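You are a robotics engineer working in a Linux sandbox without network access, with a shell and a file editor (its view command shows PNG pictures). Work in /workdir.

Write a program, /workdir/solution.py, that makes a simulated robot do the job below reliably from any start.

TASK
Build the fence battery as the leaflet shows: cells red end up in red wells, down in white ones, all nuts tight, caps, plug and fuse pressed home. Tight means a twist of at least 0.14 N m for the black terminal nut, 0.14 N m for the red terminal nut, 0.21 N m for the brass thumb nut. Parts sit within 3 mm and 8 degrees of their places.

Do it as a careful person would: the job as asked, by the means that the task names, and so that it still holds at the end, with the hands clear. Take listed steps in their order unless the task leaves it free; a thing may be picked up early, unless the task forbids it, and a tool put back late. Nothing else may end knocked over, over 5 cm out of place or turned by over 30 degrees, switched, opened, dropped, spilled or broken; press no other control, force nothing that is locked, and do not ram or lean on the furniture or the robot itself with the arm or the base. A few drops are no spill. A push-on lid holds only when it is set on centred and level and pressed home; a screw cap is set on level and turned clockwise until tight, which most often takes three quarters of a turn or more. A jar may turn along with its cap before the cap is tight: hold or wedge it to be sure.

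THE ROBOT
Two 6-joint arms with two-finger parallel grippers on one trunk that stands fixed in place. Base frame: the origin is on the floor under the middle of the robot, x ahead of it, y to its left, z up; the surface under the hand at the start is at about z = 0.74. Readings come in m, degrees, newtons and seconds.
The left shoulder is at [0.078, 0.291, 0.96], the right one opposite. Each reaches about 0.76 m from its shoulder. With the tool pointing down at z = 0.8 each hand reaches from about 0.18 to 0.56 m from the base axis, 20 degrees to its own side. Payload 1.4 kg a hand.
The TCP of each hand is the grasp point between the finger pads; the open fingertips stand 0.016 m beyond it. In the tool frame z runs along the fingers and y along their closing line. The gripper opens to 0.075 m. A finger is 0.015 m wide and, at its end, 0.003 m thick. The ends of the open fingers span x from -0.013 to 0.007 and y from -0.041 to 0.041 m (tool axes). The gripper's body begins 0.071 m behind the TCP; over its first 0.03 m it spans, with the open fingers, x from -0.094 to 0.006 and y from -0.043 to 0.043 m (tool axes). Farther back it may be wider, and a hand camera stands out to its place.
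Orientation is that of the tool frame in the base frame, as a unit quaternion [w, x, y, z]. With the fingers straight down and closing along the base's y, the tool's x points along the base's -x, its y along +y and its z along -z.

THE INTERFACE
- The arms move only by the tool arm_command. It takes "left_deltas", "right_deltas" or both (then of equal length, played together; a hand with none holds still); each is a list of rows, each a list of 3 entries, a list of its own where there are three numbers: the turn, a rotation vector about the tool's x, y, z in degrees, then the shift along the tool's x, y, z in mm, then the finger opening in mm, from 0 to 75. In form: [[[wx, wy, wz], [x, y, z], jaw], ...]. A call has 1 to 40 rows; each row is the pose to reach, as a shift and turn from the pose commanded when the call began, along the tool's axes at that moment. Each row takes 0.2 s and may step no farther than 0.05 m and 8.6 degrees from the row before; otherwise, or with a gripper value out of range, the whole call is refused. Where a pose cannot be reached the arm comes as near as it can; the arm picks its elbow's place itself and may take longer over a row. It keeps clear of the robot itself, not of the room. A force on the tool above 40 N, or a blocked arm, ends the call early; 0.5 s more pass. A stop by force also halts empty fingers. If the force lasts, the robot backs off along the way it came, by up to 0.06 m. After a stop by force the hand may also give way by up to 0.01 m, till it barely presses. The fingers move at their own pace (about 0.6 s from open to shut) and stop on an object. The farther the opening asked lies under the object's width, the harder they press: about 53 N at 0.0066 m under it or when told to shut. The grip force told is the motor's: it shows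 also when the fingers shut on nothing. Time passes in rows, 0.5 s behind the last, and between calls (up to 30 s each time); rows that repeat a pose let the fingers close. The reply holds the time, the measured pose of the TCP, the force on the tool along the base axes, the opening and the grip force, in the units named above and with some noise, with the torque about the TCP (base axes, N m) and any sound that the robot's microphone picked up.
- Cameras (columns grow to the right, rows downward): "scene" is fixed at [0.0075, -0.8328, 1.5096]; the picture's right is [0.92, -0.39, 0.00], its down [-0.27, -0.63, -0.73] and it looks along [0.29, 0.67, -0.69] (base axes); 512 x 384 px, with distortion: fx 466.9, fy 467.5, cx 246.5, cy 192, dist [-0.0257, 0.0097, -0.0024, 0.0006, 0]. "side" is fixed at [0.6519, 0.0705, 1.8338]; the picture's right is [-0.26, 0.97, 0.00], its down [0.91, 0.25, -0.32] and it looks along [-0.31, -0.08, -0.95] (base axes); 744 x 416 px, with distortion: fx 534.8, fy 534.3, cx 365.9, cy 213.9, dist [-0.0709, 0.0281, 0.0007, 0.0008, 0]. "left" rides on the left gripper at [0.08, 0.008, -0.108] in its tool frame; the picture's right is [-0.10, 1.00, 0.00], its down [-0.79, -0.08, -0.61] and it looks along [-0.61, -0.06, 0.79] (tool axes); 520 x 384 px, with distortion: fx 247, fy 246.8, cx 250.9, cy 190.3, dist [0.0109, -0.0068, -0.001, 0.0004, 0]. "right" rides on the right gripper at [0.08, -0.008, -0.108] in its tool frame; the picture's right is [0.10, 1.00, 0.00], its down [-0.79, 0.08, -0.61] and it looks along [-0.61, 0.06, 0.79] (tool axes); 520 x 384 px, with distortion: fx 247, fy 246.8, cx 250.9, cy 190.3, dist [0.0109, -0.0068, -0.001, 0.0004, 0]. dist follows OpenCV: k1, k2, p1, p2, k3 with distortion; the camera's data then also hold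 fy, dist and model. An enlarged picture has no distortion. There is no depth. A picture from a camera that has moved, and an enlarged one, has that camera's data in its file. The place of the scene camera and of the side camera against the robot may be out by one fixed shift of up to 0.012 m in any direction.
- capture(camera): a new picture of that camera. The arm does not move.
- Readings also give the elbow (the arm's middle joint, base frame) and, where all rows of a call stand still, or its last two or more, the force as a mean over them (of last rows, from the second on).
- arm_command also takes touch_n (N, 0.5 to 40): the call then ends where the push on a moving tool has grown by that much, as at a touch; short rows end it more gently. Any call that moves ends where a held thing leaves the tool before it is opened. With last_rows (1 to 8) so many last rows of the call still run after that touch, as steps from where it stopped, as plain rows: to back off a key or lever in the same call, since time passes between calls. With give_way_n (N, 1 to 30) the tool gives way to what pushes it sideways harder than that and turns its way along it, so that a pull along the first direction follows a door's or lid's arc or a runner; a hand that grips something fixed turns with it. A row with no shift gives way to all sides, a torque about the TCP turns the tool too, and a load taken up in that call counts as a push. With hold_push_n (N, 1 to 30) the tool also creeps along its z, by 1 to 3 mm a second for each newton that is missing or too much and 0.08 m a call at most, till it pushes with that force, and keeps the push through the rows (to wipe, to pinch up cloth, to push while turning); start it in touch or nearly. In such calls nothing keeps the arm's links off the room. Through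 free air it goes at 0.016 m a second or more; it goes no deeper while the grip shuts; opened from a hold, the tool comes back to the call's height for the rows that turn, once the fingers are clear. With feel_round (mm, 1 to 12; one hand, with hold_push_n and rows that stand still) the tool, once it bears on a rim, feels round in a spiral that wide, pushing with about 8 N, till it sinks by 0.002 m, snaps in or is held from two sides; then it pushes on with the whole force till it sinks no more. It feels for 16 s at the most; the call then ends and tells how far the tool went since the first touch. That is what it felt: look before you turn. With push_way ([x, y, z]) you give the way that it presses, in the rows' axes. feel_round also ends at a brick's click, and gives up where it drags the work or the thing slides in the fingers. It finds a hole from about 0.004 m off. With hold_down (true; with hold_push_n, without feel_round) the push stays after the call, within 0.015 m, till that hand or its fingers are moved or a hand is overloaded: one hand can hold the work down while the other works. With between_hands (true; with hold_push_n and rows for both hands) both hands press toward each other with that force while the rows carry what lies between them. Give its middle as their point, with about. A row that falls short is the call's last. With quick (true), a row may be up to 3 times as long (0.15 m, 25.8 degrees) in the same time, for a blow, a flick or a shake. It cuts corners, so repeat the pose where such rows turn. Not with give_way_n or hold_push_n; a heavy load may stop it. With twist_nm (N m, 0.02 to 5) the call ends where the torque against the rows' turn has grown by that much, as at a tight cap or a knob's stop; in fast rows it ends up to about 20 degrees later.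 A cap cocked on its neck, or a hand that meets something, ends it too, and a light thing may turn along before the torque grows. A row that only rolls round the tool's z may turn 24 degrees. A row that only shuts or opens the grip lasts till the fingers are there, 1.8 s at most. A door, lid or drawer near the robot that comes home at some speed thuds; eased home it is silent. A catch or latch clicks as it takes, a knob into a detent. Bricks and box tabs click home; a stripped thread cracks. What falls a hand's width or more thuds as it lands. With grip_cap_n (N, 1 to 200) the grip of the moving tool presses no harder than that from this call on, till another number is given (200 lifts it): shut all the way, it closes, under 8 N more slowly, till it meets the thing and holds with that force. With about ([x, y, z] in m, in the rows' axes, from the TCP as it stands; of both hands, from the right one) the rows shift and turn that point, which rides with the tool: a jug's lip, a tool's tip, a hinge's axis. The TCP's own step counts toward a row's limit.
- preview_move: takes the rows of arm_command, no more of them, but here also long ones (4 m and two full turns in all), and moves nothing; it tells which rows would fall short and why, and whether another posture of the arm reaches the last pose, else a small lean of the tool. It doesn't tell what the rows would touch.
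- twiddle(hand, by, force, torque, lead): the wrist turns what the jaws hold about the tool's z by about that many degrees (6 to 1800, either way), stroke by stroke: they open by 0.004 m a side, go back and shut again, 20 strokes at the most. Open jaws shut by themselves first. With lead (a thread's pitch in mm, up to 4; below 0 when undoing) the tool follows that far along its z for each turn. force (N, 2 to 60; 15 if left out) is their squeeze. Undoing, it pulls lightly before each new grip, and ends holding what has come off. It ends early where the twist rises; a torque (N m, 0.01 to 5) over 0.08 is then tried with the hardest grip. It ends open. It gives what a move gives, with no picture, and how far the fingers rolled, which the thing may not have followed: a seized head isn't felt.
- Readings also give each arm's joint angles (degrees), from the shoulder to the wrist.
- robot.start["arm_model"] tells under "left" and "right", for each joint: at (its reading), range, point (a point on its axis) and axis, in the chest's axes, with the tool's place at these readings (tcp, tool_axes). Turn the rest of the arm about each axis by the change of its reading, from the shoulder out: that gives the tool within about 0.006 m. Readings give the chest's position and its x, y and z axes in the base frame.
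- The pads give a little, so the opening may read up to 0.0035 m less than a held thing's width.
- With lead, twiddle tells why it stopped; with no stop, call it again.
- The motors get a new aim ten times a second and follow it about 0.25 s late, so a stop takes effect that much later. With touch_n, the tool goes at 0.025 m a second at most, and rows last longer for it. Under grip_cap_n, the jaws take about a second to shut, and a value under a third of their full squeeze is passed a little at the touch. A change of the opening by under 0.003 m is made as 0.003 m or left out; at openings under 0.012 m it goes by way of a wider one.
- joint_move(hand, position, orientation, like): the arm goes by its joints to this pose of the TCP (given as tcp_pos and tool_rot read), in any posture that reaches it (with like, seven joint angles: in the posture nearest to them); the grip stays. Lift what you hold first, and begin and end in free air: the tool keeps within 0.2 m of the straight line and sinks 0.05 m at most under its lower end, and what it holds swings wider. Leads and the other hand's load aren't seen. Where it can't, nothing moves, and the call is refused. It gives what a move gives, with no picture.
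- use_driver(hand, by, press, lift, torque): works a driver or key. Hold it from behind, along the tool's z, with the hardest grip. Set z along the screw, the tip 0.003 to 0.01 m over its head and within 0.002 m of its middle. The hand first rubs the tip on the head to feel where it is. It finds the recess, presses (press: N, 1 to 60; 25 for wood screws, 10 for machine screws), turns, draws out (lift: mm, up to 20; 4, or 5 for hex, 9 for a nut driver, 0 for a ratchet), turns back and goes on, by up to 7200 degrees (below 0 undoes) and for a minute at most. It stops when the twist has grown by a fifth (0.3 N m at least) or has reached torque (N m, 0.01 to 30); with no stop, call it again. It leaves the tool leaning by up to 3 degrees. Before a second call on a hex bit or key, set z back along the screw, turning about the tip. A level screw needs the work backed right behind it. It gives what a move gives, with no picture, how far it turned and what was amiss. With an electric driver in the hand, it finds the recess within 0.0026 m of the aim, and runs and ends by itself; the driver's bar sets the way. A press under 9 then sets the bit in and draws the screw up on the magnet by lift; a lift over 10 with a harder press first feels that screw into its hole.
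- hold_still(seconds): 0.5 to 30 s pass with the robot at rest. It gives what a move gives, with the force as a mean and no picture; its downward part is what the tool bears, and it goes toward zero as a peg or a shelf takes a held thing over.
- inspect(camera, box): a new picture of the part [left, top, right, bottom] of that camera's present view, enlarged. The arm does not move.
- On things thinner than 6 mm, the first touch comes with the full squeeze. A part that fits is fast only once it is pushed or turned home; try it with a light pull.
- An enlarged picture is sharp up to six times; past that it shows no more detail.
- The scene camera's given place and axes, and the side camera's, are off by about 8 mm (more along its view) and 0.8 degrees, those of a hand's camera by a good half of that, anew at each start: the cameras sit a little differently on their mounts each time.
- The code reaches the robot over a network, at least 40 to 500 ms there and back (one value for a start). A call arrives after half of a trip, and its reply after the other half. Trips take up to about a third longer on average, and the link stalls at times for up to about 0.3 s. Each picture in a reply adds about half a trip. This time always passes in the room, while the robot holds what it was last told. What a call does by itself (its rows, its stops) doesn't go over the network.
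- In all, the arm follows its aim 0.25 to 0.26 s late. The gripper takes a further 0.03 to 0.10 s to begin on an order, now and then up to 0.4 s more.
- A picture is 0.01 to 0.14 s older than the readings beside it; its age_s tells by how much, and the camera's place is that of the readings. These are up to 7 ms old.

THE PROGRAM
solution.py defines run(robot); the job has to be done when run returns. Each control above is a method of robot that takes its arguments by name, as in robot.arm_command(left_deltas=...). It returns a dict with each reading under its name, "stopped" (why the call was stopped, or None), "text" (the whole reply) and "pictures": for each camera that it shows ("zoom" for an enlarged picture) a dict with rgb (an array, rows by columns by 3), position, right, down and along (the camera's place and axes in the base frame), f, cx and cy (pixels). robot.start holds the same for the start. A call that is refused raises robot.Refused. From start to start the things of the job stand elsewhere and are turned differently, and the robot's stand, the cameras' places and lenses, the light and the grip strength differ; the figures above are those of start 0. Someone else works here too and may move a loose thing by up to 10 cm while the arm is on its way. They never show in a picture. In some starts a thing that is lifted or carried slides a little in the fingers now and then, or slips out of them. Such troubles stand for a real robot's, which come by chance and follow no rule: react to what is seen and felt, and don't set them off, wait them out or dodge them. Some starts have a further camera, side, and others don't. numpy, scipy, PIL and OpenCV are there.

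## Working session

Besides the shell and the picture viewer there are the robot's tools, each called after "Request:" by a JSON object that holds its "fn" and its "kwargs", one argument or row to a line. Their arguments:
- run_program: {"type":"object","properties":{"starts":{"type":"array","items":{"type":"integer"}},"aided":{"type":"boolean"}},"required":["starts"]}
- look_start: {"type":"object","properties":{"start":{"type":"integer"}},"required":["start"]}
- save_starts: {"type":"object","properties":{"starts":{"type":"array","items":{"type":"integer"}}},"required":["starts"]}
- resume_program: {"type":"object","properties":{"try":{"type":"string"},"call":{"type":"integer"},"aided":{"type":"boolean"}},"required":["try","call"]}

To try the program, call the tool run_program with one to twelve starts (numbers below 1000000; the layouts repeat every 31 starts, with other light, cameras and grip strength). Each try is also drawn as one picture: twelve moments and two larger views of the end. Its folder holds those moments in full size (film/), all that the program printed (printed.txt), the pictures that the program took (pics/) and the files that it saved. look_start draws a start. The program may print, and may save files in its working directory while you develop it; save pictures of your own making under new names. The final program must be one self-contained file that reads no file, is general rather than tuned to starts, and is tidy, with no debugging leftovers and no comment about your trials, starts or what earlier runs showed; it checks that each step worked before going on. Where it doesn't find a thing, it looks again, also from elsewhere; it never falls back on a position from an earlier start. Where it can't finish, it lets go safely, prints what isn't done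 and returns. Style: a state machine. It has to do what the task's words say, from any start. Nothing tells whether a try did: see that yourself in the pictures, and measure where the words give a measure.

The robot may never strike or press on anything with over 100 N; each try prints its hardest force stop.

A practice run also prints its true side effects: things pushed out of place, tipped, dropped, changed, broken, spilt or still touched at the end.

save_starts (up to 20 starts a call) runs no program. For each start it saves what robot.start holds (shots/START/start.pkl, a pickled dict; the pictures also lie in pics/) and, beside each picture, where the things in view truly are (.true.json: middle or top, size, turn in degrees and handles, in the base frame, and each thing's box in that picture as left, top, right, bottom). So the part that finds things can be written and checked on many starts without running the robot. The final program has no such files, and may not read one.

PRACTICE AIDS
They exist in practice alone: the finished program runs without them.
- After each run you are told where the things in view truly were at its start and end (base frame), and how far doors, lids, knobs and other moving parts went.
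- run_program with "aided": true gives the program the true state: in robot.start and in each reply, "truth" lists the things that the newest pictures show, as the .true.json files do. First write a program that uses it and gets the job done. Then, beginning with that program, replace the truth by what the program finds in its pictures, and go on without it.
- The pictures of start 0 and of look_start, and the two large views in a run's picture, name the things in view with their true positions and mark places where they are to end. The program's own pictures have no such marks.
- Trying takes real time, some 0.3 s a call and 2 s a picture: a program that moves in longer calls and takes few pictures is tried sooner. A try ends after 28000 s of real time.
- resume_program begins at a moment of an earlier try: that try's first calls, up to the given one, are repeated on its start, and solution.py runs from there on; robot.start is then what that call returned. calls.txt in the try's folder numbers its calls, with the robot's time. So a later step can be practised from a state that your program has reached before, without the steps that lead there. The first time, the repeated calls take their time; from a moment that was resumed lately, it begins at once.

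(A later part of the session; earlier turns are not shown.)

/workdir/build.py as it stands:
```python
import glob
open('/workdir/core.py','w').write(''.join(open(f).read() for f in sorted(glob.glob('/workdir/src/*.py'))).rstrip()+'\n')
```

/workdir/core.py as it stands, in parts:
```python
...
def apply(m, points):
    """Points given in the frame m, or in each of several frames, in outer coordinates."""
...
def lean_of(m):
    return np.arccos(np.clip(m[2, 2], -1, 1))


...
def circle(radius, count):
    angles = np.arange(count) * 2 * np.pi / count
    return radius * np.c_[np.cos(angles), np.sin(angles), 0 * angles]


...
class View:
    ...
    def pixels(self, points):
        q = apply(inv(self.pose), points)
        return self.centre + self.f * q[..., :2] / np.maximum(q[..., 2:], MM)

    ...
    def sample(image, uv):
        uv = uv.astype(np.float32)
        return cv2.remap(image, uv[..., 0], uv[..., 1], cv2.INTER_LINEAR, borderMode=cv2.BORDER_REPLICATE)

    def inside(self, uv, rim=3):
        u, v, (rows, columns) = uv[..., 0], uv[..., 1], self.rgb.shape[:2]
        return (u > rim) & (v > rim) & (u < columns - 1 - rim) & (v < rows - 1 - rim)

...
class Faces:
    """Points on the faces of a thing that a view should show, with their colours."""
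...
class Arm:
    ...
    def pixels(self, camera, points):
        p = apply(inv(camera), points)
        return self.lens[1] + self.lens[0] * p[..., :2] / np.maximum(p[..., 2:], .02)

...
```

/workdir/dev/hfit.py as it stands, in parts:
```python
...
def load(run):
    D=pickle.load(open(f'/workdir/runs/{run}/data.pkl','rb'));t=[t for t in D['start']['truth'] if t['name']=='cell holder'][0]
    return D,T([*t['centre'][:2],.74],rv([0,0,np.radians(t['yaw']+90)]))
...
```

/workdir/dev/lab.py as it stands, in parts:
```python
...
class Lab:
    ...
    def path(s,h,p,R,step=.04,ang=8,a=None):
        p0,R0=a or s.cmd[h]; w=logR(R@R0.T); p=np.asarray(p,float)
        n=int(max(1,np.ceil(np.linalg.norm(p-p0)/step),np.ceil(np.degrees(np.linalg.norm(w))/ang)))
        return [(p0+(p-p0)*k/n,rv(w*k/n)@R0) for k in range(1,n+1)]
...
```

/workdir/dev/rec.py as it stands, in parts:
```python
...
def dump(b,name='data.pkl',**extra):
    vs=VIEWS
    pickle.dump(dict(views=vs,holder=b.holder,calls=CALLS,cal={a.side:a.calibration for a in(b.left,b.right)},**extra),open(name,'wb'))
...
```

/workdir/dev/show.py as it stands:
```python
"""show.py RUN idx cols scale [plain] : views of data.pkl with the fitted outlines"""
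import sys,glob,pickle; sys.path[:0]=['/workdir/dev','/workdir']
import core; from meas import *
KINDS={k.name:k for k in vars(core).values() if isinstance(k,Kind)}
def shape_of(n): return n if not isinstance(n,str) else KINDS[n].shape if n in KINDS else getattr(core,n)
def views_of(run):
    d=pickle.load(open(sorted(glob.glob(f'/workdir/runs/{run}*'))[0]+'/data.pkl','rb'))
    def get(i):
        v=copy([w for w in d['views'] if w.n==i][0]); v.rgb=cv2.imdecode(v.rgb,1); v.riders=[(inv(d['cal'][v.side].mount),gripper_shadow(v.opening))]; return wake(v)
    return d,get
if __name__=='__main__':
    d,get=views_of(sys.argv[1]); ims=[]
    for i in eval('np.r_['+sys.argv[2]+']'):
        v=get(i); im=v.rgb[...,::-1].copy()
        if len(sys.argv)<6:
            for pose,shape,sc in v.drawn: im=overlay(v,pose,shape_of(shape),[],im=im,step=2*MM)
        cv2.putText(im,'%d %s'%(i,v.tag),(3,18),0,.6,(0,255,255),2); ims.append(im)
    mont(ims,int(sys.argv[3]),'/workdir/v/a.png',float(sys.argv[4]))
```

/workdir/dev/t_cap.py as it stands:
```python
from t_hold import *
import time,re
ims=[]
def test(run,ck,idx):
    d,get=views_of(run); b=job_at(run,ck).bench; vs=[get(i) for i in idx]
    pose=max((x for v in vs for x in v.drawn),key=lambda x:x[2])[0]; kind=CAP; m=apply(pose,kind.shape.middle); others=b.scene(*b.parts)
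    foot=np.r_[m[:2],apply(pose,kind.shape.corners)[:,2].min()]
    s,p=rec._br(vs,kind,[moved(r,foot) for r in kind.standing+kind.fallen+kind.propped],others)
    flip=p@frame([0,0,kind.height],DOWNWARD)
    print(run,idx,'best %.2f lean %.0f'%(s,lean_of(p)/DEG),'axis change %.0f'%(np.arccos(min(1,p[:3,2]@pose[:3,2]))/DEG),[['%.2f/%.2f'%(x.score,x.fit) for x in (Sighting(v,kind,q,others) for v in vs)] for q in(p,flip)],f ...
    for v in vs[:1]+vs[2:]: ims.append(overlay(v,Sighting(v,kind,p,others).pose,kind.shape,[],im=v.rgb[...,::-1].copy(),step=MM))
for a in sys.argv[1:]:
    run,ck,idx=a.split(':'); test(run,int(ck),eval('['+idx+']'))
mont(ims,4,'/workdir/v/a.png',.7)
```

View /workdir/v/a.png

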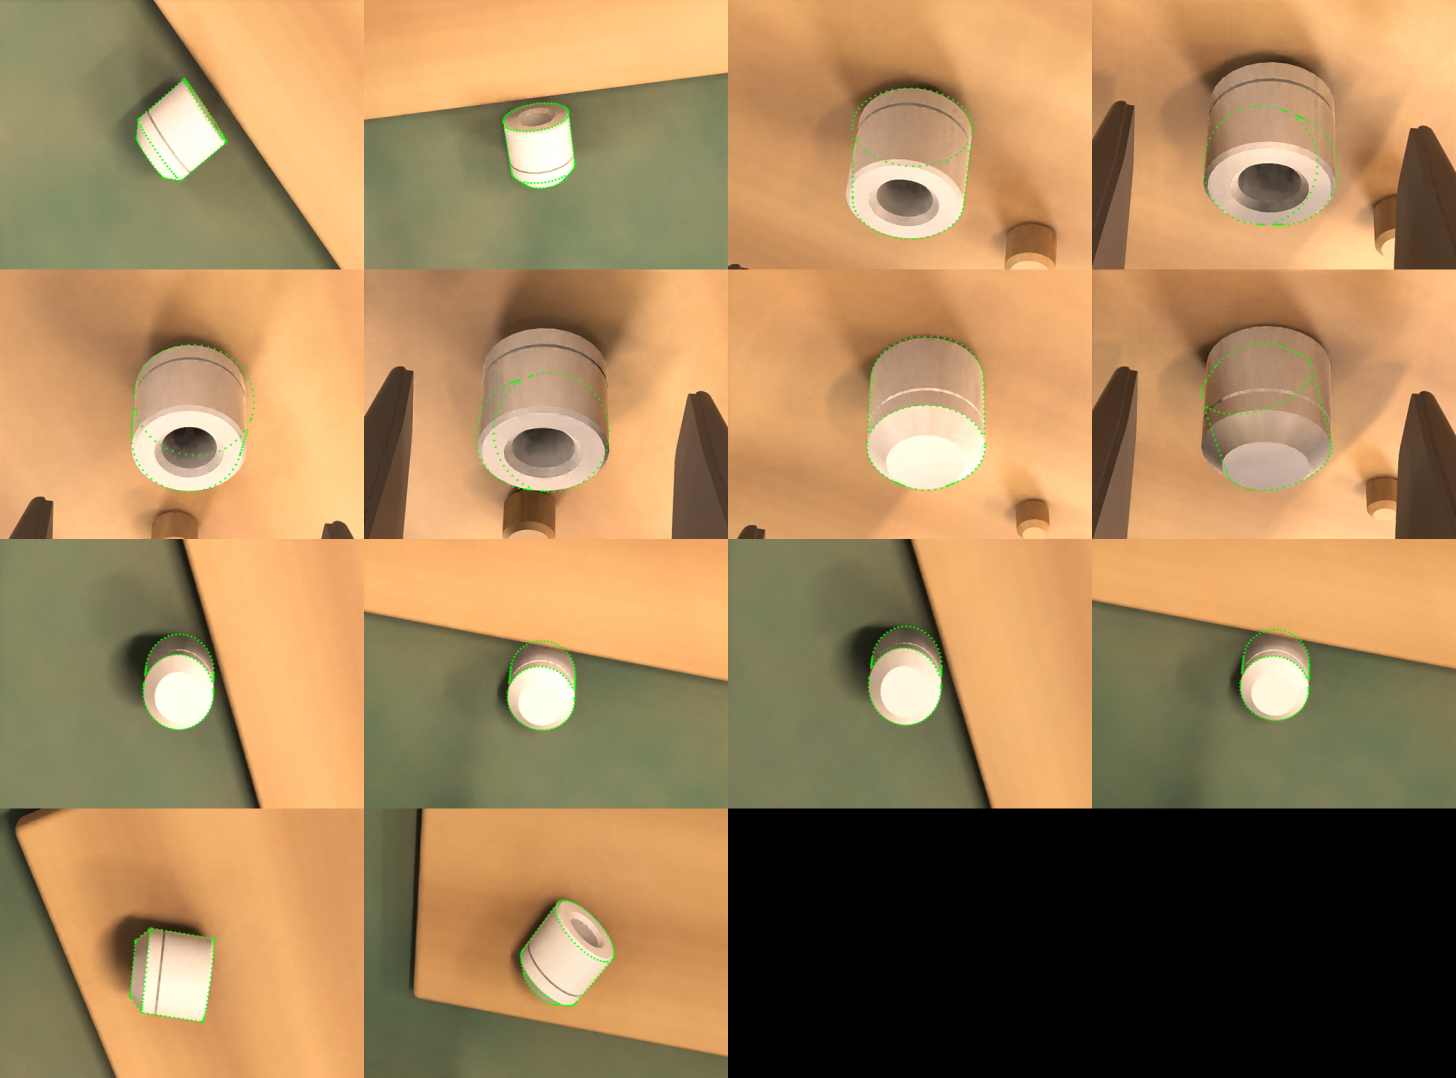

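```bash
cd /workdir; cat src/e_find.py
```

```text
# ---------------------------------------------------------------- finding things

def blobs(mask, least):
    """The pixel coordinates of each patch in a mask, the largest first."""
    count, labels, stats, _ = cv2.connectedComponentsWithStats(mask.astype(np.uint8))
    order = sorted(range(1, count), key=lambda k: -stats[k, cv2.CC_STAT_AREA])
    return [np.argwhere(labels == k)[:, ::-1].astype(float) for k in order if stats[k, cv2.CC_STAT_AREA] >= least]


def spot_holder(view, fitted=()):
    """The holder as this view shows it, found by its yellow rail with no guess; None if it isn't there."""
    r, g, b = view.smooth.transpose(2, 0, 1)
    yellow = cv2.morphologyEx(((b < .5 * g) & (g > .66 * r) & (g < 1.1 * r) & (r > 60)).astype(np.uint8),
                              cv2.MORPH_CLOSE, np.ones((7, 7), np.uint8))
    found = []
    for patch in blobs(yellow, 300)[:3]:
        points = view.ground(patch, TABLE_Z + .035)
        corners = cv2.boxPoints(cv2.minAreaRect(points[:, :2].astype(np.float32)))
        long_side = max(corners[1] - corners[0], corners[2] - corners[1], key=norm)
        yaw = wrap(np.arctan2(long_side[1], long_side[0]) - np.pi / 2, np.pi)
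        guess = level([*corners.mean(0), TABLE_Z], yaw) @ frame([.068, 0, 0])
        guess = search([view], guess, HOLDER, [TABLE] + [(guess @ p, s) for p, s in fitted], [.04, .04, 0, 9 * DEG], 4 * MM, 7 * MM)[0]
        found.append(Fit([view], guess, HOLDER, [(guess @ p, s) for p, s in fitted], [.03] * 3 + [.08] * 3, .02))
        if found[-1].score > .68:
            break
    best = max(found, key=lambda f: f.score, default=None)
    return best if best and best.score > (.5 if fitted else .6) and best.count > 300 else None


def bore_shown(view, pose):
    """Whether the foot of a cap is darker inside than all round (1) or not (-1); 0 if it is turned away from the camera."""
    rim, middle = (view.sample(view.tones, view.pixels(apply(pose, circle(radius, 16)))[None]).mean(-1) for radius in (6.7 * MM, 2 * MM))
    facing = unit(pose[:3, 3] - view.pose[:3, 3]) @ pose[:3, 2]
    return np.clip(np.nan_to_num(np.percentile(rim, 20) - np.median(middle)) / .04, -1, 1) * np.clip(5 * facing - 1.25, 0, 1)


class Sighting:
    """A part of some kind as one view shows it near a guess.

    It is taken to be at the height of the guess, or if it is seated straight over or under it, unless it clearly is not."""

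    def __init__(self, view, kind, guess, others, reach=5 * MM, seated=False):
        shape, upright, pivot = kind.shape, not askew(guess), frame(kind.shape.middle)
        turns, spin = (.14 if kind.sides else 0) if upright else .24, .06 if kind.sides else 1e-5
        plain, lean = (level(guess[:3, 3], yaw_of(guess)), .006) if upright else (guess, .1)
        likely, free = np.array([[0, 0, reach] if seated else [reach, reach, 0], [reach, reach, 4 * MM]])
        trials = [(plain, likely, lean), (plain, free, lean)]
        if not upright:
            trials += [(guess @ pivot @ frame(rot=about(1, tip)) @ inv(pivot), likely, lean) for tip in (-.22, .22)]
        elif lean_of(guess) > 8 * DEG:
            trials.append((guess, free, .08))
        elif np.ptp(heights(others, apply(guess, kind.skin * (1 if kind.sides else .7))).clip(0)) > 2 * MM:
            trials.append((raised(guess, 2 * MM), free * [1, 1, 1.4], .05))
        fit = plainest(Fit([view], search([view], pose, shape, others, [*extent, turns], 1.1 * MM + reach / 20)[0], shape, others,
                           [*np.clip(extent, 1.2 * MM, 2 * MM), lean, lean, spin], 2 * MM, 1.5 * MM) for pose, extent, lean in trials)
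        faces = Faces(view, fit.pose, shape, others)
        self.pose, self.middle = fit.pose, apply(fit.pose, shape.middle)
        outline, likeness = fit.score * min(1, faces.shown / .5), faces.likeness(fit.pose[None])[0]
        self.score, self.doubtful = outline * likeness, outline * likeness ** .5 < .27
        if kind is CAP:
            self.score *= 1 + .6 * bore_shown(view, fit.pose)


def best_rest(views, kind, guesses, others):
    """The pose near one of the guesses, or that pose end for end, on which some close views agree best, and how clear it is to them."""
    if not views:
        return 0., None
    found = [search(views, guess, kind.shape, others, [.015, .015, .012, 0], 3 * MM) for guess in guesses]
    found = sorted(found, key=lambda f: -f[1])[:20]
    found.sort(key=lambda f: -f[1] * sum(Faces(view, f[0], kind.shape, others).likeness(f[0][None])[0] for view in views))
    poses = []
    for pose, _ in found:
        if len(poses) < 4 and all(norm((pose - other)[:3, (1, 2) if kind.sides else 2]) > .3 for other in poses):
            poses.append(pose)

    def sightings(pose):
        return sorted((Sighting(view, kind, pose, others) for view in views), key=lambda s: -s.score)

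    def clearness(seen):
        return sum(s.score for s in seen)

    best = max(map(sightings, poses), key=clearness)
    best = max(best, sightings(best[0].pose @ frame(kind.height * UP, DOWNWARD)), key=clearness)
    return np.mean([s.score for s in best[:2]]), best[0].pose


def agreed(sightings, known, doubted):
    """The best sighting of each place, the best first: better where other views agree, worse at doubted places."""
    groups = []
    for seen in sorted(sightings, key=lambda s: -s.score):
        group = next((g for g in groups if norm(g[0].middle - seen.middle) < .016), None)
        groups.append([seen]) if group is None else group.append(seen)
    best = [copy(g[0]) for g in groups]
    for seen, group in zip(best, groups):
        seen.score += .2 * sum(s.score for s in group[1:3])
        seen.score *= vacancy(known, seen.middle[None])[0] * .6 ** sum(norm(seen.middle - at) < .012 for at in doubted)
    return sorted(best, key=lambda s: -s.score)


def on_tray(trays, points, margin=6 * MM):
    return np.any([(np.abs(apply(inv(pose), points)[..., :2]) < shape.solids[0].size + margin).all(-1) for pose, shape in trays], 0)


def grounded(trays, kind, pose):
    """The pose set down on the tray or the table, if it is nearly there or lies sunk into it."""
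    corners = apply(pose, kind.shape.corners)
    drop = (np.where(on_tray(trays, corners, -3 * MM), TRAY_Z, TABLE_Z) - corners[:, 2]).max()
    flat = abs(np.sin(2 * lean_of(pose))) < .08
    return raised(pose, drop * (flat and abs(drop) < 5 * MM or askew(pose) and drop > 0))


def vacancy(known, spots):
    """How likely a part is to be at each spot: less so where another thing is known to stand."""
    return np.where(heights(known, spots) > TABLE_Z + 2 * MM, .55, 1)


def footholds(view, uv, rise, trays, ledges):
    """The spots on the trays, and those elsewhere, over which these pixels show a point that high up.

    ledges: the relief of the things on which a part may have landed, if any."""
    wood, other = (view.ground(uv, z + rise) - rise * UP for z in (TRAY_Z, TABLE_Z))
    other = [other[~on_tray(trays, other)]]
    for z in LEDGES if ledges else ():
        spots = view.ground(uv, z + rise) - rise * UP
        other.append(spots[(np.abs(ledges.at(spots) - z) < 3 * MM).any(0)])
    return wood[on_tray(trays, wood)], np.vstack(other)


def candidates(view, kind, rests, trays, known, ledges, most):
    """The poses, with their scores, at which the view looks most like a part of this kind that rests in one of the given ways."""
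    size = np.array(view.rgb.shape[1::-1])
    centre = view.ground(size / 2, TRAY_Z + kind.height / 2)[0] - kind.height / 2 * UP
    stride = max(3, 2.5 * MM * view.f / norm(centre - view.pose[:3, 3]))
    grid = np.stack(np.meshgrid(*(np.arange(stride, n, stride) for n in size)), -1).reshape(-1, 2)
    main = max(kind.shape.solids, key=lambda solid: solid.colour in LOOKS and np.ptp(solid.corners(), axis=0).prod())
    tint = LOOKS[main.colour](*np.moveaxis(view.smooth, -1, 0)).astype(np.float32)
    grid = grid[view.sample(cv2.blur(tint, (int(8 * stride),) * 2), grid[None])[0] > .08]
    found = []
    for backdrop, spots in zip((WOOD, TABLE), footholds(view, grid, kind.height / 2, trays, ledges)):
        vacant = vacancy(known, spots) if len(spots) else None
        for rest in rests if len(spots) else ():
            poses, sample = moved(rest, spots), moved(rest, centre)
            likeness = Faces(view, sample, kind.shape, []).likeness(poses, 5)
            like = np.flatnonzero(likeness > .45)
            edges = Edges(view, sample, kind.shape, [backdrop], kind.shape.radius / 5) if len(like) else ()
            if len(edges):
                score = edges.scores(poses[like], .7 * stride) / len(edges) * (likeness * vacant)[like]
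                found += [(score[k], poses[like[k]]) for k in np.argsort(-score)[:60] if score[k] > .2]
    chosen = []
    for score, pose in sorted(found, key=lambda f: -f[0]):
        if len(chosen) < most and all(norm(apply(pose, kind.shape.middle) - apply(p, kind.shape.middle)) > .02 for _, p in chosen):
            chosen.append((score, pose))
    return chosen
```

```bash
cd /workdir; grep -n "COLOURS\b" -A14 src/a_geom.py | head -60; cat src/c_vision.py
```

```text
112:COLOURS = dict(
113-    yellow=(225, 195, 50), red=(200, 50, 45), white=(215, 210, 205), black=(55, 52, 52),
114-    steel=(160, 155, 155), blue=(55, 105, 180), brass=(190, 135, 35), copper=(190, 105, 50),
115-    green=(40, 170, 75), orange=(240, 125, 35), wood=(235, 180, 120), table=(115, 135, 100),
116-    glass=(195, 200, 205), finger=(45, 45, 47))
117-GLOSSY = ['brass', 'copper']
118-LOOKS = dict(
119-    blue=lambda r, g, b: (b > 1.25 * r) & (b > 1.05 * g),
120-    red=lambda r, g, b: (r > 1.4 * g) & (g < 1.25 * b + 12),
121-    orange=lambda r, g, b: ((r > 1.5 * g) & (g > 1.25 * b) & (r > 2.5 * b)) | ((r > 245) & (g > 1.58 * b) & (g < 220)),
122-    green=lambda r, g, b: (g > 1.6 * r) & (g > 1.15 * b),
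123-    black=lambda r, g, b: (g < 125) & (np.maximum(r, g) - b < .45 * g + 14) & (b < 1.2 * r + 10),
124-    white=lambda r, g, b: (b > .68 * r) & (b > .86 * g) & (r > .94 * g) & (g > 70),
125-    brass=lambda r, g, b: ((b < .6 * g) & (r > g) & (r < 2.1 * g)) | (g > 235),
126-    copper=lambda r, g, b: ((r > 1.25 * g) & (g > 1.1 * b)) | (r > 245),
--
254:            colour[near[first]] = np.outer(shade[first], COLOURS[solid.colour])
255-    return depth, colour, paint
256-
257-
258-def heights(scene, points):
259-    """The height of a scene at the spots of these points."""
260-    eye = points.mean(0) + 30 * UP
261-    rays = unit(points - eye)
262-    return eye[2] + cast(scene, eye, rays)[0] * rays[:, 2]
263-
264-
265-def circle(radius, count):
266-    angles = np.arange(count) * 2 * np.pi / count
267-    return radius * np.c_[np.cos(angles), np.sin(angles), 0 * angles]
268-

# ---------------------------------------------------------------- pictures

CHROMA = 2.5


def tones(rgb):
    """Colours on a scale on which hue counts for more than light and shade do."""
    logs = np.log(rgb + 35)
    return (CHROMA * logs - (CHROMA - 1) * logs.mean(-1, keepdims=True)) / 2


class View:
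    """A picture without distortion and the pose of the camera that took it."""

    def __init__(self, picture):
        self.rgb, self.f = picture['rgb'], picture['f']
        self.centre = np.array([picture['cx'], picture['cy']])
        if 'dist' in picture:
            lens = np.array([[self.f, 0, picture['cx']], [0, picture['fy'], picture['cy']], [0, 0, 1]])
            plain = np.array([[self.f, 0, picture['cx']], [0, self.f, picture['cy']], [0, 0, 1]])
            self.rgb = cv2.undistort(self.rgb, lens, np.array(picture['dist'], float), None, plain)
        axes = np.c_[picture['right'], picture['down'], picture['along']]
        self.read = frame(picture['position'], Rotation.from_matrix(axes).as_matrix())
        self.pose = self.read
        self.smooth = cv2.GaussianBlur(self.rgb.astype(np.float32), (0, 0), .8)
        self.tones, self.riders = tones(self.smooth), []

    def pixels(self, points):
        q = apply(inv(self.pose), points)
        return self.centre + self.f * q[..., :2] / np.maximum(q[..., 2:], MM)

    def rays(self, uv):
        uv = np.reshape(uv, (-1, 2))
        return unit(np.c_[(uv - self.centre) / self.f, np.ones(len(uv))] @ self.pose[:3, :3].T)

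    def ground(self, uv, z):
        """The points at height z that these pixels show."""
        rays, eye = self.rays(uv), self.pose[:3, 3]
        return eye + rays * ((z - eye[2]) / np.minimum(rays[:, 2:], -.05))

    @staticmethod
    def sample(image, uv):
        uv = uv.astype(np.float32)
        return cv2.remap(image, uv[..., 0], uv[..., 1], cv2.INTER_LINEAR, borderMode=cv2.BORDER_REPLICATE)

    def inside(self, uv, rim=3):
        u, v, (rows, columns) = uv[..., 0], uv[..., 1], self.rgb.shape[:2]
        return (u > rim) & (v > rim) & (u < columns - 1 - rim) & (v < rows - 1 - rim)

    def without(self, things):
        """A copy in which nothing is known of the pixels that these things cover."""
        cover, blank = np.zeros(self.rgb.shape[:2], np.uint8), copy(self)
        for pose, shape in things:
            for piece in shape.pieces:
                cv2.fillConvexPoly(cover, cv2.convexHull(np.int32(self.pixels(apply(pose, piece)).clip(-5000, 5000))), 1)
        blank.smooth, blank.tones = (np.where(cover[..., None], np.float32('nan'), image) for image in (self.smooth, self.tones))
        return blank

    def carried(self):
        """The shapes that ride with the camera: the fingers and what they hold."""
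        return [(self.pose @ pose, shape) for pose, shape in self.riders]


class Edges:
    """Points on the outline of a thing that a view should show, with the colour step across each."""

    def __init__(self, view, pose, shape, others, step):
        eye = view.pose[:3, 3]
        parts = [part for solid in shape.solids for part in solid.outline(apply(inv(pose), eye), step)]
        points, along = (np.concatenate(x) for x in zip(*parts))
        world = apply(pose, points)
        uv = view.pixels(world)
        keep = view.inside(uv) & ((world - eye) @ view.pose[:3, 2] > .02)
        points, along, world, uv = (x[keep] for x in (points, along, world, uv))
        normal = unit(view.pixels(apply(pose, points + along * 1e-4)) - uv)[:, ::-1] * [-1, 1]
        probes = np.vstack([uv + normal * side for side in (.3, -.3, 2.5, -2.5)])
        rays = view.rays(probes)
        own, rest = cast([(pose, shape)], eye, rays), cast(others + view.carried(), eye, rays)
        front = own[0] < rest[0] + 3 * MM
        depth, colour = np.where(front, own[0], rest[0]).reshape(4, -1), tones(np.where(front[:, None], own[1], rest[1]).reshape(4, -1, 3))
        far, change = norm(world - eye, axis=1), colour[0] - colour[1]
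        keep = ((depth[:2].max(0) > far - 1.5 * MM) & (depth[:2].min(0) > far - 4 * MM)
                & (norm(change, axis=1) > np.maximum(.15, 2 * norm(colour[:2] - colour[2:], axis=2).max(0))))
        self.view, self.pose = view, pose
        glossy = np.isin(own[2], GLOSSY).reshape(4, -1)[:2].any(0)
        self.points, self.uv, self.normal, self.change, self.weight, self.glossy = (
            x[keep] for x in (points, uv, normal, unit(change), np.minimum(1, norm(change, axis=1) / .5) ** 2, glossy))

    def __len__(self):
        return len(self.points)

    def peaks(self, reach):
        """Offsets across the outline at which the picture has such a step, and how clear each is."""
        offsets = np.arange(-reach - 2, reach + 2.1, .5)
        line = self.view.sample(self.view.tones, self.uv[:, None] + self.normal[:, None] * offsets[:, None])
        step = line[:, 4:] - line[:, :-4]
        step = np.maximum(np.einsum('pkc,pc->pk', step, self.change), .45 * norm(step, axis=2))
        a, m, b = step[:, :-2], step[:, 1:-1], step[:, 2:]
        peak = (m > a) & (m >= b) & (m > .025)
        place = offsets[3:-3] + peak * .25 * (a - b) / np.minimum(a + b - 2 * m, -1e-6)
        return place, peak * np.minimum(m / .15, 1) * np.minimum(m / (m.max(1, keepdims=True) + 1e-6) + .3, 1)

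    def slopes(self):
        """Pixels across the outline for each unit of shift and turn of the thing."""
        return np.stack([((self.view.pixels(apply(self.pose @ screw(x), self.points)) - self.uv) * self.normal).sum(1)
                         for x in np.eye(6) * 1e-5], 1) / 1e-5

    def scores(self, poses, across):
        """How well the outline fits, from 0 to the number of its points, with the thing at each of these poses."""
        total = []
        for some in np.array_split(poses, len(poses) // 4000 + 1):
            uv = self.view.pixels(apply(some, self.points)).swapaxes(0, 1)
            side = self.normal[:, None] * max(across, 1.5)
            change = self.view.sample(self.view.tones, uv + side) - self.view.sample(self.view.tones, uv - side)
            step = np.einsum('pkc,pc->pk', change, self.change)
            step[self.glossy] = np.maximum(step[self.glossy], .6 * norm(change[self.glossy], axis=2))
            total.append(self.weight @ (np.nan_to_num(np.clip(step / .2, -.4, 1), nan=.35) * self.view.inside(uv)))
        return np.concatenate(total) / self.weight.mean()


class Faces:
    """Points on the faces of a thing that a view should show, with their colours."""

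    def __init__(self, view, pose, shape, others):
        eye, uv = view.pose[:3, 3], view.pixels(apply(pose, shape.corners))
        grid = np.stack(np.meshgrid(*np.linspace(uv.min(0), uv.max(0), 15)[1:-1].T), -1).reshape(-1, 2)
        rays = view.rays(grid)
        depth, _, paint = cast([(pose, shape)], eye, rays)
        solid = np.isin(paint, list(LOOKS)) & ~(askew(pose) & (paint == 'steel'))
        keep = solid & view.inside(grid) & (depth < cast(others + view.carried(), eye, rays)[0] + MM)
        self.view, self.shown = view, keep.sum() / max(1, solid.sum())
        self.points, self.paint = apply(inv(pose), eye + rays[keep] * depth[keep, None]), paint[keep]

    def likeness(self, poses, most=200):
        """The share of the points that have their colour, with the thing at each of these poses."""
        product, total = np.ones(len(poses)), 0.
        for name in set(self.paint):
            points = self.points[self.paint == name]
            uv = self.view.pixels(apply(poses, points[::len(points) // most + 1]))
            rgb = np.moveaxis(self.view.sample(self.view.smooth, uv), -1, 0)
            share = np.where(np.isnan(rgb[0]), .5, LOOKS[name](*rgb)).mean(-1)
            product, total = product * (.03 + .97 * share) ** len(points) ** .5, total + len(points) ** .5
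        return product ** (1 / total) if total else 0 * product


def search(views, guess, shape, others, reach, stride, step=2 * MM, axes=np.eye(3)):
    """The pose on a grid round a guess at which a thing's outline fits best, and how well (0 to 1).

    reach gives the extent of the grid along three axes and as a turn about the last of them."""
    edges = [e for e in (Edges(v, guess, shape, others, step) for v in views) if len(e)]
    count = sum(map(len, edges))
    if count < 8:
        return guess, 0.
    strides = [stride] * 3 + [stride / shape.radius * 1.3]
    grid = np.stack(np.meshgrid(*(np.arange(-int(r / s), int(r / s) + 1) * s for r, s in zip(reach, strides))), -1).reshape(-1, 4)
    pivot = frame(shape.middle * UP)
    poses = moved(guess @ pivot, np.c_[grid[:, :3] @ axes.T, np.outer(grid[:, 3], axes[:, 2])]) @ inv(pivot)
    score = sum(e.scores(poses, .7 * stride * e.view.f / norm(guess[:3, 3] - e.view.pose[:3, 3])) for e in edges) / count
    best = (score - .03 * ((grid / (np.array(reach) + 1e-9)) ** 2).sum(1)).argmax()
    return poses[best], score[best]


class Fit:
    """The pose near a guess at which a thing's outline meets the edges in one or more views.

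    spread holds the expected error of the guess along and about the given axes, else the thing's own;
    within is how far from the outline the edges are sought."""

    FLAW, INDEPENDENT = .25 * MM, 60

    def __init__(self, views, guess, shape, others, spread, within, step=3 * MM, axes=None):
        self.pose, self.score, self.info, self.count = guess, 0., np.zeros((6, 6)), 0
        scale = np.kron(np.eye(2), np.eye(3) if axes is None else guess[:3, :3].T @ axes) / spread
        prior, drift = scale @ scale.T, np.zeros(6)
        size = np.median([view.f / norm(apply(guess, shape.middle) - view.pose[:3, 3]) for view in views])
        first, last = max(6, within * size), max(3, 2 * self.FLAW * size)
        for reach in np.geomspace(first, last, 2 + round(np.log(first / last) / .6)).round():
            self.edges = [e for e in (Edges(v, self.pose, shape, others, step) for v in views) if len(e)]
            self.count = sum(map(len, self.edges))
            if self.count < 8:
                self.score = 0.
                return
            place, weight = (np.concatenate(x) for x in zip(*(e.peaks(reach) for e in self.edges)))
            slopes, x = np.concatenate([e.slopes() for e in self.edges]), np.zeros(6)
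            flaw = (self.FLAW * norm(slopes[:, :3], axis=1)) ** 2
            share = 1 / (1 + self.count / self.INDEPENDENT)
            for blur in np.geomspace(reach * .6, max(.6, reach * .15), 8):
                w = weight * np.exp(-.5 * ((place - (slopes @ x)[:, None]) / blur) ** 2)
                total = w.sum(1)
                self.found = total / (total + .15)
                weighted = slopes.T * self.found * share / (.3 * blur ** 2 + .1 + flaw)
                self.info = weighted @ slopes
                x = np.linalg.solve(self.info + prior, weighted @ ((w * place).sum(1) / (total + 1e-9)) - prior @ drift)
            self.pose = self.pose @ screw(x)
            drift = gap(np.eye(4), inv(guess) @ self.pose)
            self.score = float(self.found.mean())


def plainest(fits):
    """The first of some fits, unless it is wanting and a later one is clearly better."""
    first = next(fits)
    return first if first.score > .72 else max([first, *fits], key=lambda fit: fit.score + .07 * (fit is first))
```

```bash
cd /workdir; cat dev/t_hold.py dev/t_col.py; grep -n "CAP" src/b_models.py
```

```text
import os; os.environ['OMP_NUM_THREADS']=os.environ['OPENBLAS_NUM_THREADS']='1'
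from show import *
import os; os.chdir('/tmp')
import rec; rec.LOG=open('/tmp/log%d.txt'%os.getpid(),'w')
class R: 
    start=None; Refused=Exception
def job_at(run,n): return rec.restore(R,run,n)
def edges_image(v,fit,scale=2,reach=4):
    im=cv2.resize(v.rgb[...,::-1].copy(),None,fx=scale,fy=scale,interpolation=cv2.INTER_CUBIC)
    e=fit.edges[0]; pl,wt=e.peaks(reach)
    for u,n,p,w in zip(e.uv,e.normal,pl,wt):
        P=lambda u:tuple(np.int32((u*scale+(scale-1)/2)*16))
        cv2.circle(im,P(u),20,(0,255,0),-1,cv2.LINE_AA,4)
        if w.max()>.2: cv2.circle(im,P(u+n*p[w.argmax()]),16,(255,0,255),-1,cv2.LINE_AA,4)
    return im
if __name__=='__main__':
    d,get=views_of('031'); job=job_at('031',703); b=job.bench; v=get(62)
    others=b.scene()[2:]
    for sz in(.002,.0007):
        fit=Fit([v],b.holder,HOLDER,others,[.002,.002,sz,.004,.004,.01],4*MM,2*MM); print(fit.score,fit.count,rec.v6(gap(b.holder,fit.pose)))
    cv2.imwrite('/workdir/v/a.png',edges_image(v,fit))
from t_hold import *
import glob
for run in sorted(glob.glob('/workdir/runs/03[68]_start*')+glob.glob('/workdir/runs/04[012]_start*')):
    run=os.path.basename(run)
    try: d,get=views_of(run)
    except Exception: continue
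    F,W=[],[]
    for v in d['views']:
        for pose,n,sc in v.drawn[:1]:
            if n=='fuse' and sc>.5 and v.tag in('sight','survey','examine') and pose[2,3]<.77:
                w=get(v.n); f=Faces(w,pose,FUSE.shape,[]); uv=w.pixels(apply(pose,f.points[f.paint=='orange']))
                if len(uv)<5: continue
                F.append(w.sample(w.smooth,uv[None])[0])
                ring=w.pixels(pose[:3,3]+np.vstack([circle(r,30) for r in(.034,.04)])); W.append(w.sample(w.smooth,ring[None])[0])
    if F:
        F,W=np.vstack(F),np.vstack(W); q=lambda a,p:' '.join('%.2f'%x for x in np.quantile(a,p))
        print(run,len(F),'fuse r/g',q(F[:,0]/F[:,1],[.1,.25,.5]),'r/b',q(F[:,0]/(F[:,2]+1),[.1,.25,.5]),'| wood r/g',q(W[:,0]/W[:,1],[.5,.9]),'r/b',q(W[:,0]/(W[:,2]+1),[.5,.9]))
103:CAP = Kind('white cap', Shape(*lathe('white', (9, 0), (9, 14.8), (6, 17.9))), 18, (2, 4), lies=[9], props=(20, 60, 120, 180))
110:LEFT_KINDS, RIGHT_KINDS = (CELL_DOWN, CELL_UP, RED_NUT, BLACK_NUT, PLUG, FUSE), (GUARD, PLATE, THUMB_NUT, CAP)
```

```bash
cd /workdir/dev; cat > t_col2.py <<'E'
from t_hold import *
import glob
from multiprocessing import Pool
def one(run):
    run=os.path.basename(run)
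    try: d,get=views_of(run)
    except Exception: return None
    F,W=[],[]
    for v in d['views']:
        for pose,n,sc in v.drawn[:1]:
            if n=='white cap' and sc>.15 and v.tag in('sight','survey','examine') and pose[2,3]<.77 and lean_of(pose)<.1:
                try: w=get(v.n)
                except Exception: continue
                f=Faces(w,pose,CAP.shape,[]); uv=w.pixels(apply(pose,f.points*[.85,.85,1]))
                if len(uv)<5: continue
                F.append(w.sample(w.smooth,uv[None])[0])
                uv=w.pixels(pose[:3,3]+np.vstack([circle(r,30) for r in(.016,.024)])); uv=uv[w.inside(uv)]
                if len(uv): W.append(w.sample(w.smooth,uv[None])[0])
    if F:
        F,W=np.vstack(F),np.vstack(W); q=lambda a,p:' '.join('%.2f'%x for x in np.quantile(a,p))
        W=W[(W[:,0]>1.1*W[:,1])]
        s='%s %d cap b/r %s b/g %s | wood b/r %s b/g %s'%(run,len(F),q(F[:,2]/F[:,0],[.1,.25,.5]),q(F[:,2]/F[:,1],[.1,.25,.5]),q(W[:,2]/W[:,0],[.5,.75,.9]),q(W[:,2]/W[:,1],[.5,.75,.9]))
        return s,F,W
runs=sorted(glob.glob('/workdir/runs/04[2-9]_start*')+glob.glob('/workdir/runs/03[68]_start*'))
res=[r for r in Pool(4).map(one,runs) if r]
import pickle; pickle.dump(res,open('/tmp/capcol.pkl','wb'))
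for s,F,W in res: print(s)
E
nproc; timeout 500 python3 t_col2.py
```

```text
2multiprocessing.pool.RemoteTraceback: 
"""
Traceback (most recent call last):
  File "/workdir/dev/t_col2.py", line 22, in one
    s='%s %d cap b/r %s b/g %s | wood b/r %s b/g %s'%(run,len(F),q(F[:,2]/F[:,0],[.1,.25,.5]),q(F[:,2]/F[:,1],[.1,.25,.5]),q(W[:,2]/W[:,0],[.5,.75,.9]),q(W[:,2]/W[:,1],[.5,.75,.9]))
                                                                                                                           ~^^^^^^^^^^^^^^^^^^^^^^^^^^^
  File "/workdir/dev/t_col2.py", line 20, in <lambda>
    F,W=np.vstack(F),np.vstack(W); q=lambda a,p:' '.join('%.2f'%x for x in np.quantile(a,p))
                                                                           ~~~~~~~~~~~^^^^^
IndexError: index -1 is out of bounds for axis 0 with size 0
"""

The above exception was the direct cause of the following exception:

Traceback (most recent call last):
  File "/workdir/dev/t_col2.py", line 25, in <module>
    res=[r for r in Pool(4).map(one,runs) if r]
                    ~~~~~~~~~~~^^^^^^^^^^
IndexError: index -1 is out of bounds for axis 0 with size 0
```

```bash
cd /workdir/dev; sed -i 's/        s=.%s %d cap/        if not len(W): return None\n&/; s/Pool(4)/Pool(2)/' t_col2.py; timeout 560 python3 t_col2.py 2>&1 | tail -50
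```

```text
036_start0 635 cap b/r 0.68 0.80 0.91 b/g 0.80 0.88 0.94 | wood b/r 0.65 0.71 0.77 b/g 0.78 0.81 0.86
036_start3 426 cap b/r 0.71 0.79 0.86 b/g 0.84 0.89 0.93 | wood b/r 0.59 0.64 0.69 b/g 0.74 0.79 0.83
036_start5 631 cap b/r 0.63 0.70 0.80 b/g 0.80 0.85 0.88 | wood b/r 0.45 0.46 0.69 b/g 0.62 0.65 0.84
036_start9 2960 cap b/r 0.72 0.80 0.85 b/g 0.81 0.88 0.90 | wood b/r 0.53 0.58 0.73 b/g 0.69 0.74 0.87
038_start1 1693 cap b/r 0.75 0.86 0.92 b/g 0.87 0.94 0.97 | wood b/r 0.53 0.55 0.56 b/g 0.69 0.70 0.71
038_start13 788 cap b/r 0.67 0.73 0.81 b/g 0.82 0.87 0.90 | wood b/r 0.45 0.46 0.57 b/g 0.62 0.64 0.73
038_start15 946 cap b/r 0.75 0.88 0.91 b/g 0.84 0.92 0.95 | wood b/r 0.59 0.63 0.65 b/g 0.72 0.75 0.76
038_start16 638 cap b/r 0.81 0.84 0.87 b/g 0.91 0.92 0.93 | wood b/r 0.49 0.51 0.71 b/g 0.66 0.67 0.84
038_start2 1262 cap b/r 0.76 0.78 0.83 b/g 0.88 0.89 0.92 | wood b/r 0.54 0.61 0.66 b/g 0.69 0.73 0.77
038_start20 635 cap b/r 0.64 0.68 0.78 b/g 0.80 0.83 0.89 | wood b/r 0.48 0.51 0.75 b/g 0.66 0.68 0.88
038_start21 783 cap b/r 0.68 0.73 0.81 b/g 0.83 0.86 0.91 | wood b/r 0.50 0.55 0.62 b/g 0.67 0.73 0.79
038_start23 639 cap b/r 0.77 0.81 0.85 b/g 0.90 0.92 0.95 | wood b/r 0.55 0.59 0.71 b/g 0.71 0.77 0.86
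038_start4 641 cap b/r 0.70 0.74 0.79 b/g 0.81 0.85 0.87 | wood b/r 0.58 0.65 0.73 b/g 0.71 0.78 0.85
038_start8 789 cap b/r 0.85 0.88 0.91 b/g 0.89 0.94 0.97 | wood b/r 0.57 0.59 0.63 b/g 0.73 0.74 0.77
042_start12 4206 cap b/r 0.67 0.74 0.82 b/g 0.82 0.86 0.91 | wood b/r 0.49 0.50 0.76 b/g 0.65 0.66 0.84
042_start14 3408 cap b/r 0.85 0.92 0.96 b/g 0.92 0.95 0.98 | wood b/r 0.59 0.60 0.62 b/g 0.71 0.72 0.73
042_start3 3320 cap b/r 0.75 0.81 0.88 b/g 0.86 0.90 0.93 | wood b/r 0.54 0.56 0.70 b/g 0.68 0.70 0.83
042_start5 3728 cap b/r 0.71 0.79 0.86 b/g 0.85 0.89 0.92 | wood b/r 0.43 0.50 0.72 b/g 0.61 0.66 0.87
043_start10 86 cap b/r 0.85 0.88 0.94 b/g 0.92 0.94 0.97 | wood b/r 0.66 0.67 0.69 b/g 0.77 0.78 0.78
043_start3 123 cap b/r 0.77 0.79 0.82 b/g 0.87 0.89 0.91 | wood b/r 0.53 0.54 0.55 b/g 0.68 0.69 0.70
043_start5 157 cap b/r 0.69 0.70 0.75 b/g 0.71 0.73 0.86 | wood b/r 0.76 0.76 0.78 b/g 0.87 0.88 0.88
043_start7 308 cap b/r 0.77 0.86 0.92 b/g 0.87 0.92 0.96 | wood b/r 0.57 0.59 0.61 b/g 0.71 0.73 0.75
044_start10 112 cap b/r 0.82 0.87 0.97 b/g 0.90 0.94 0.98 | wood b/r 0.66 0.67 0.69 b/g 0.77 0.78 0.78
044_start3 122 cap b/r 0.77 0.79 0.83 b/g 0.87 0.89 0.91 | wood b/r 0.53 0.54 0.54 b/g 0.68 0.68 0.69
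044_start5 301 cap b/r 0.70 0.73 0.77 b/g 0.73 0.85 0.88 | wood b/r 0.44 0.75 0.77 b/g 0.63 0.86 0.88
044_start7 152 cap b/r 0.81 0.87 0.94 b/g 0.89 0.93 0.96 | wood b/r 0.60 0.61 0.63 b/g 0.74 0.75 0.76
049_start31 636 cap b/r 0.70 0.75 0.86 b/g 0.84 0.88 0.94 | wood b/r 0.57 0.61 0.68 b/g 0.72 0.77 0.81
049_start34 1367 cap b/r 0.61 0.66 0.74 b/g 0.79 0.82 0.87 | wood b/r 0.46 0.58 0.75 b/g 0.63 0.75 0.88
049_start36 926 cap b/r 0.69 0.79 0.88 b/g 0.84 0.90 0.96 | wood b/r 0.57 0.65 0.71 b/g 0.74 0.81 0.86
049_start40 1096 cap b/r 0.61 0.64 0.72 b/g 0.77 0.80 0.85 | wood b/r 0.49 0.53 0.69 b/g 0.66 0.69 0.83
049_start48 782 cap b/r 0.86 0.89 0.94 b/g 0.92 0.94 0.96 | wood b/r 0.58 0.61 0.64 b/g 0.71 0.73 0.76
049_start49 158 cap b/r 0.81 0.92 0.99 b/g 0.89 0.95 0.99 | wood b/r 0.61 0.63 0.64 b/g 0.74 0.74 0.75
049_start50 790 cap b/r 0.80 0.83 0.92 b/g 0.88 0.90 0.95 | wood b/r 0.56 0.59 0.63 b/g 0.69 0.73 0.76
049_start53 794 cap b/r 0.73 0.78 0.86 b/g 0.85 0.88 0.92 | wood b/r 0.49 0.51 0.56 b/g 0.65 0.66 0.68
049_start55 743 cap b/r 0.62 0.68 0.77 b/g 0.78 0.83 0.89 | wood b/r 0.50 0.53 0.63 b/g 0.67 0.71 0.81
049_start56 743 cap b/r 0.77 0.82 0.89 b/g 0.88 0.90 0.94 | wood b/r 0.55 0.57 0.61 b/g 0.70 0.72 0.75
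```

```bash
cd /workdir/dev; cat > /tmp/x.py <<'E'
import pickle,numpy as np
res=pickle.load(open('/tmp/capcol.pkl','rb'))
for a,c in((.68,.86),(.64,.83),(.62,.81),(.6,.79),(.58,.78),(.62,.78)):
    f=lambda X:(lambda r,g,b:((b>a*r)&(b>c*g)&(r>.94*g)&(g>70)).mean())(*X.T)
    C=np.array([f(F) for s,F,W in res]); Wd=np.array([f(W) for s,F,W in res])
    print(a,c,'cap',np.quantile(C,[0,.05,.1,.5]).round(2),'wood',np.quantile(Wd,[.5,.75,.9,.95]).round(2))
E
python3 /tmp/x.py
```

```text
0.68 0.86 cap [0.44 0.57 0.63 0.87] wood [0.05 0.09 0.11 0.17]
0.64 0.83 cap [0.56 0.66 0.76 0.92] wood [0.07 0.11 0.16 0.21]
0.62 0.81 cap [0.62 0.73 0.82 0.95] wood [0.08 0.12 0.22 0.24]
0.6 0.79 cap [0.64 0.82 0.85 0.98] wood [0.09 0.13 0.25 0.31]
0.58 0.78 cap [0.65 0.84 0.88 0.99] wood [0.1  0.18 0.27 0.36]
0.62 0.78 cap [0.65 0.82 0.86 0.98] wood [0.1  0.17 0.27 0.35]
```

```bash
cd /workdir; sed -i 's/white=lambda r, g, b: (b > .68 \* r) & (b > .86 \* g)/white=lambda r, g, b: (b > .6 * r) \& (b > .79 * g)/' src/a_geom.py; grep -n "white=lambda" src/a_geom.py; python3 build.py; cd dev; timeout 560 python3 t_cap.py 049_start40:715:297,298,299 049_start40:715:304 049_start40:715:305 049_start40:715:482 049_start40:715:483 049_start40:715:282 049_start40:715:283 049_start34:1066:446,447,448  2>&1 | tail -40
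```

```text
124:    white=lambda r, g, b: (b > .6 * r) & (b > .79 * g) & (r > .94 * g) & (g > 70),
049_start40 [297, 298, 299] best 0.64 lean 88 axis change 179 [['0.62/0.63', '0.65/0.45', '0.35/0.68'], ['0.43/0.35', '0.30/0.41', '0.41/0.48']]
049_start40 [304] best 0.25 lean 79 axis change 80 [['0.21/0.40'], ['0.25/0.42']]
049_start40 [305] best 0.32 lean 55 axis change 55 [['0.32/0.44'], ['0.11/0.36']]
049_start40 [482] best 1.00 lean 179 axis change 179 [['1.02/0.77'], ['0.61/0.74']]
049_start40 [483] best 0.99 lean 179 axis change 179 [['0.98/0.60'], ['0.50/0.57']]
049_start40 [282] best 0.56 lean 0 axis change 0 [['0.56/0.71'], ['0.24/0.73']]
049_start40 [283] best 0.30 lean 109 axis change 109 [['0.29/0.23'], ['0.12/0.31']]
049_start34 [446, 447, 448] best 0.72 lean 0 axis change 179 [['0.69/0.80', '0.54/0.76', '0.75/0.81'], ['0.29/0.82', '0.21/0.75', '0.51/0.81']]
```

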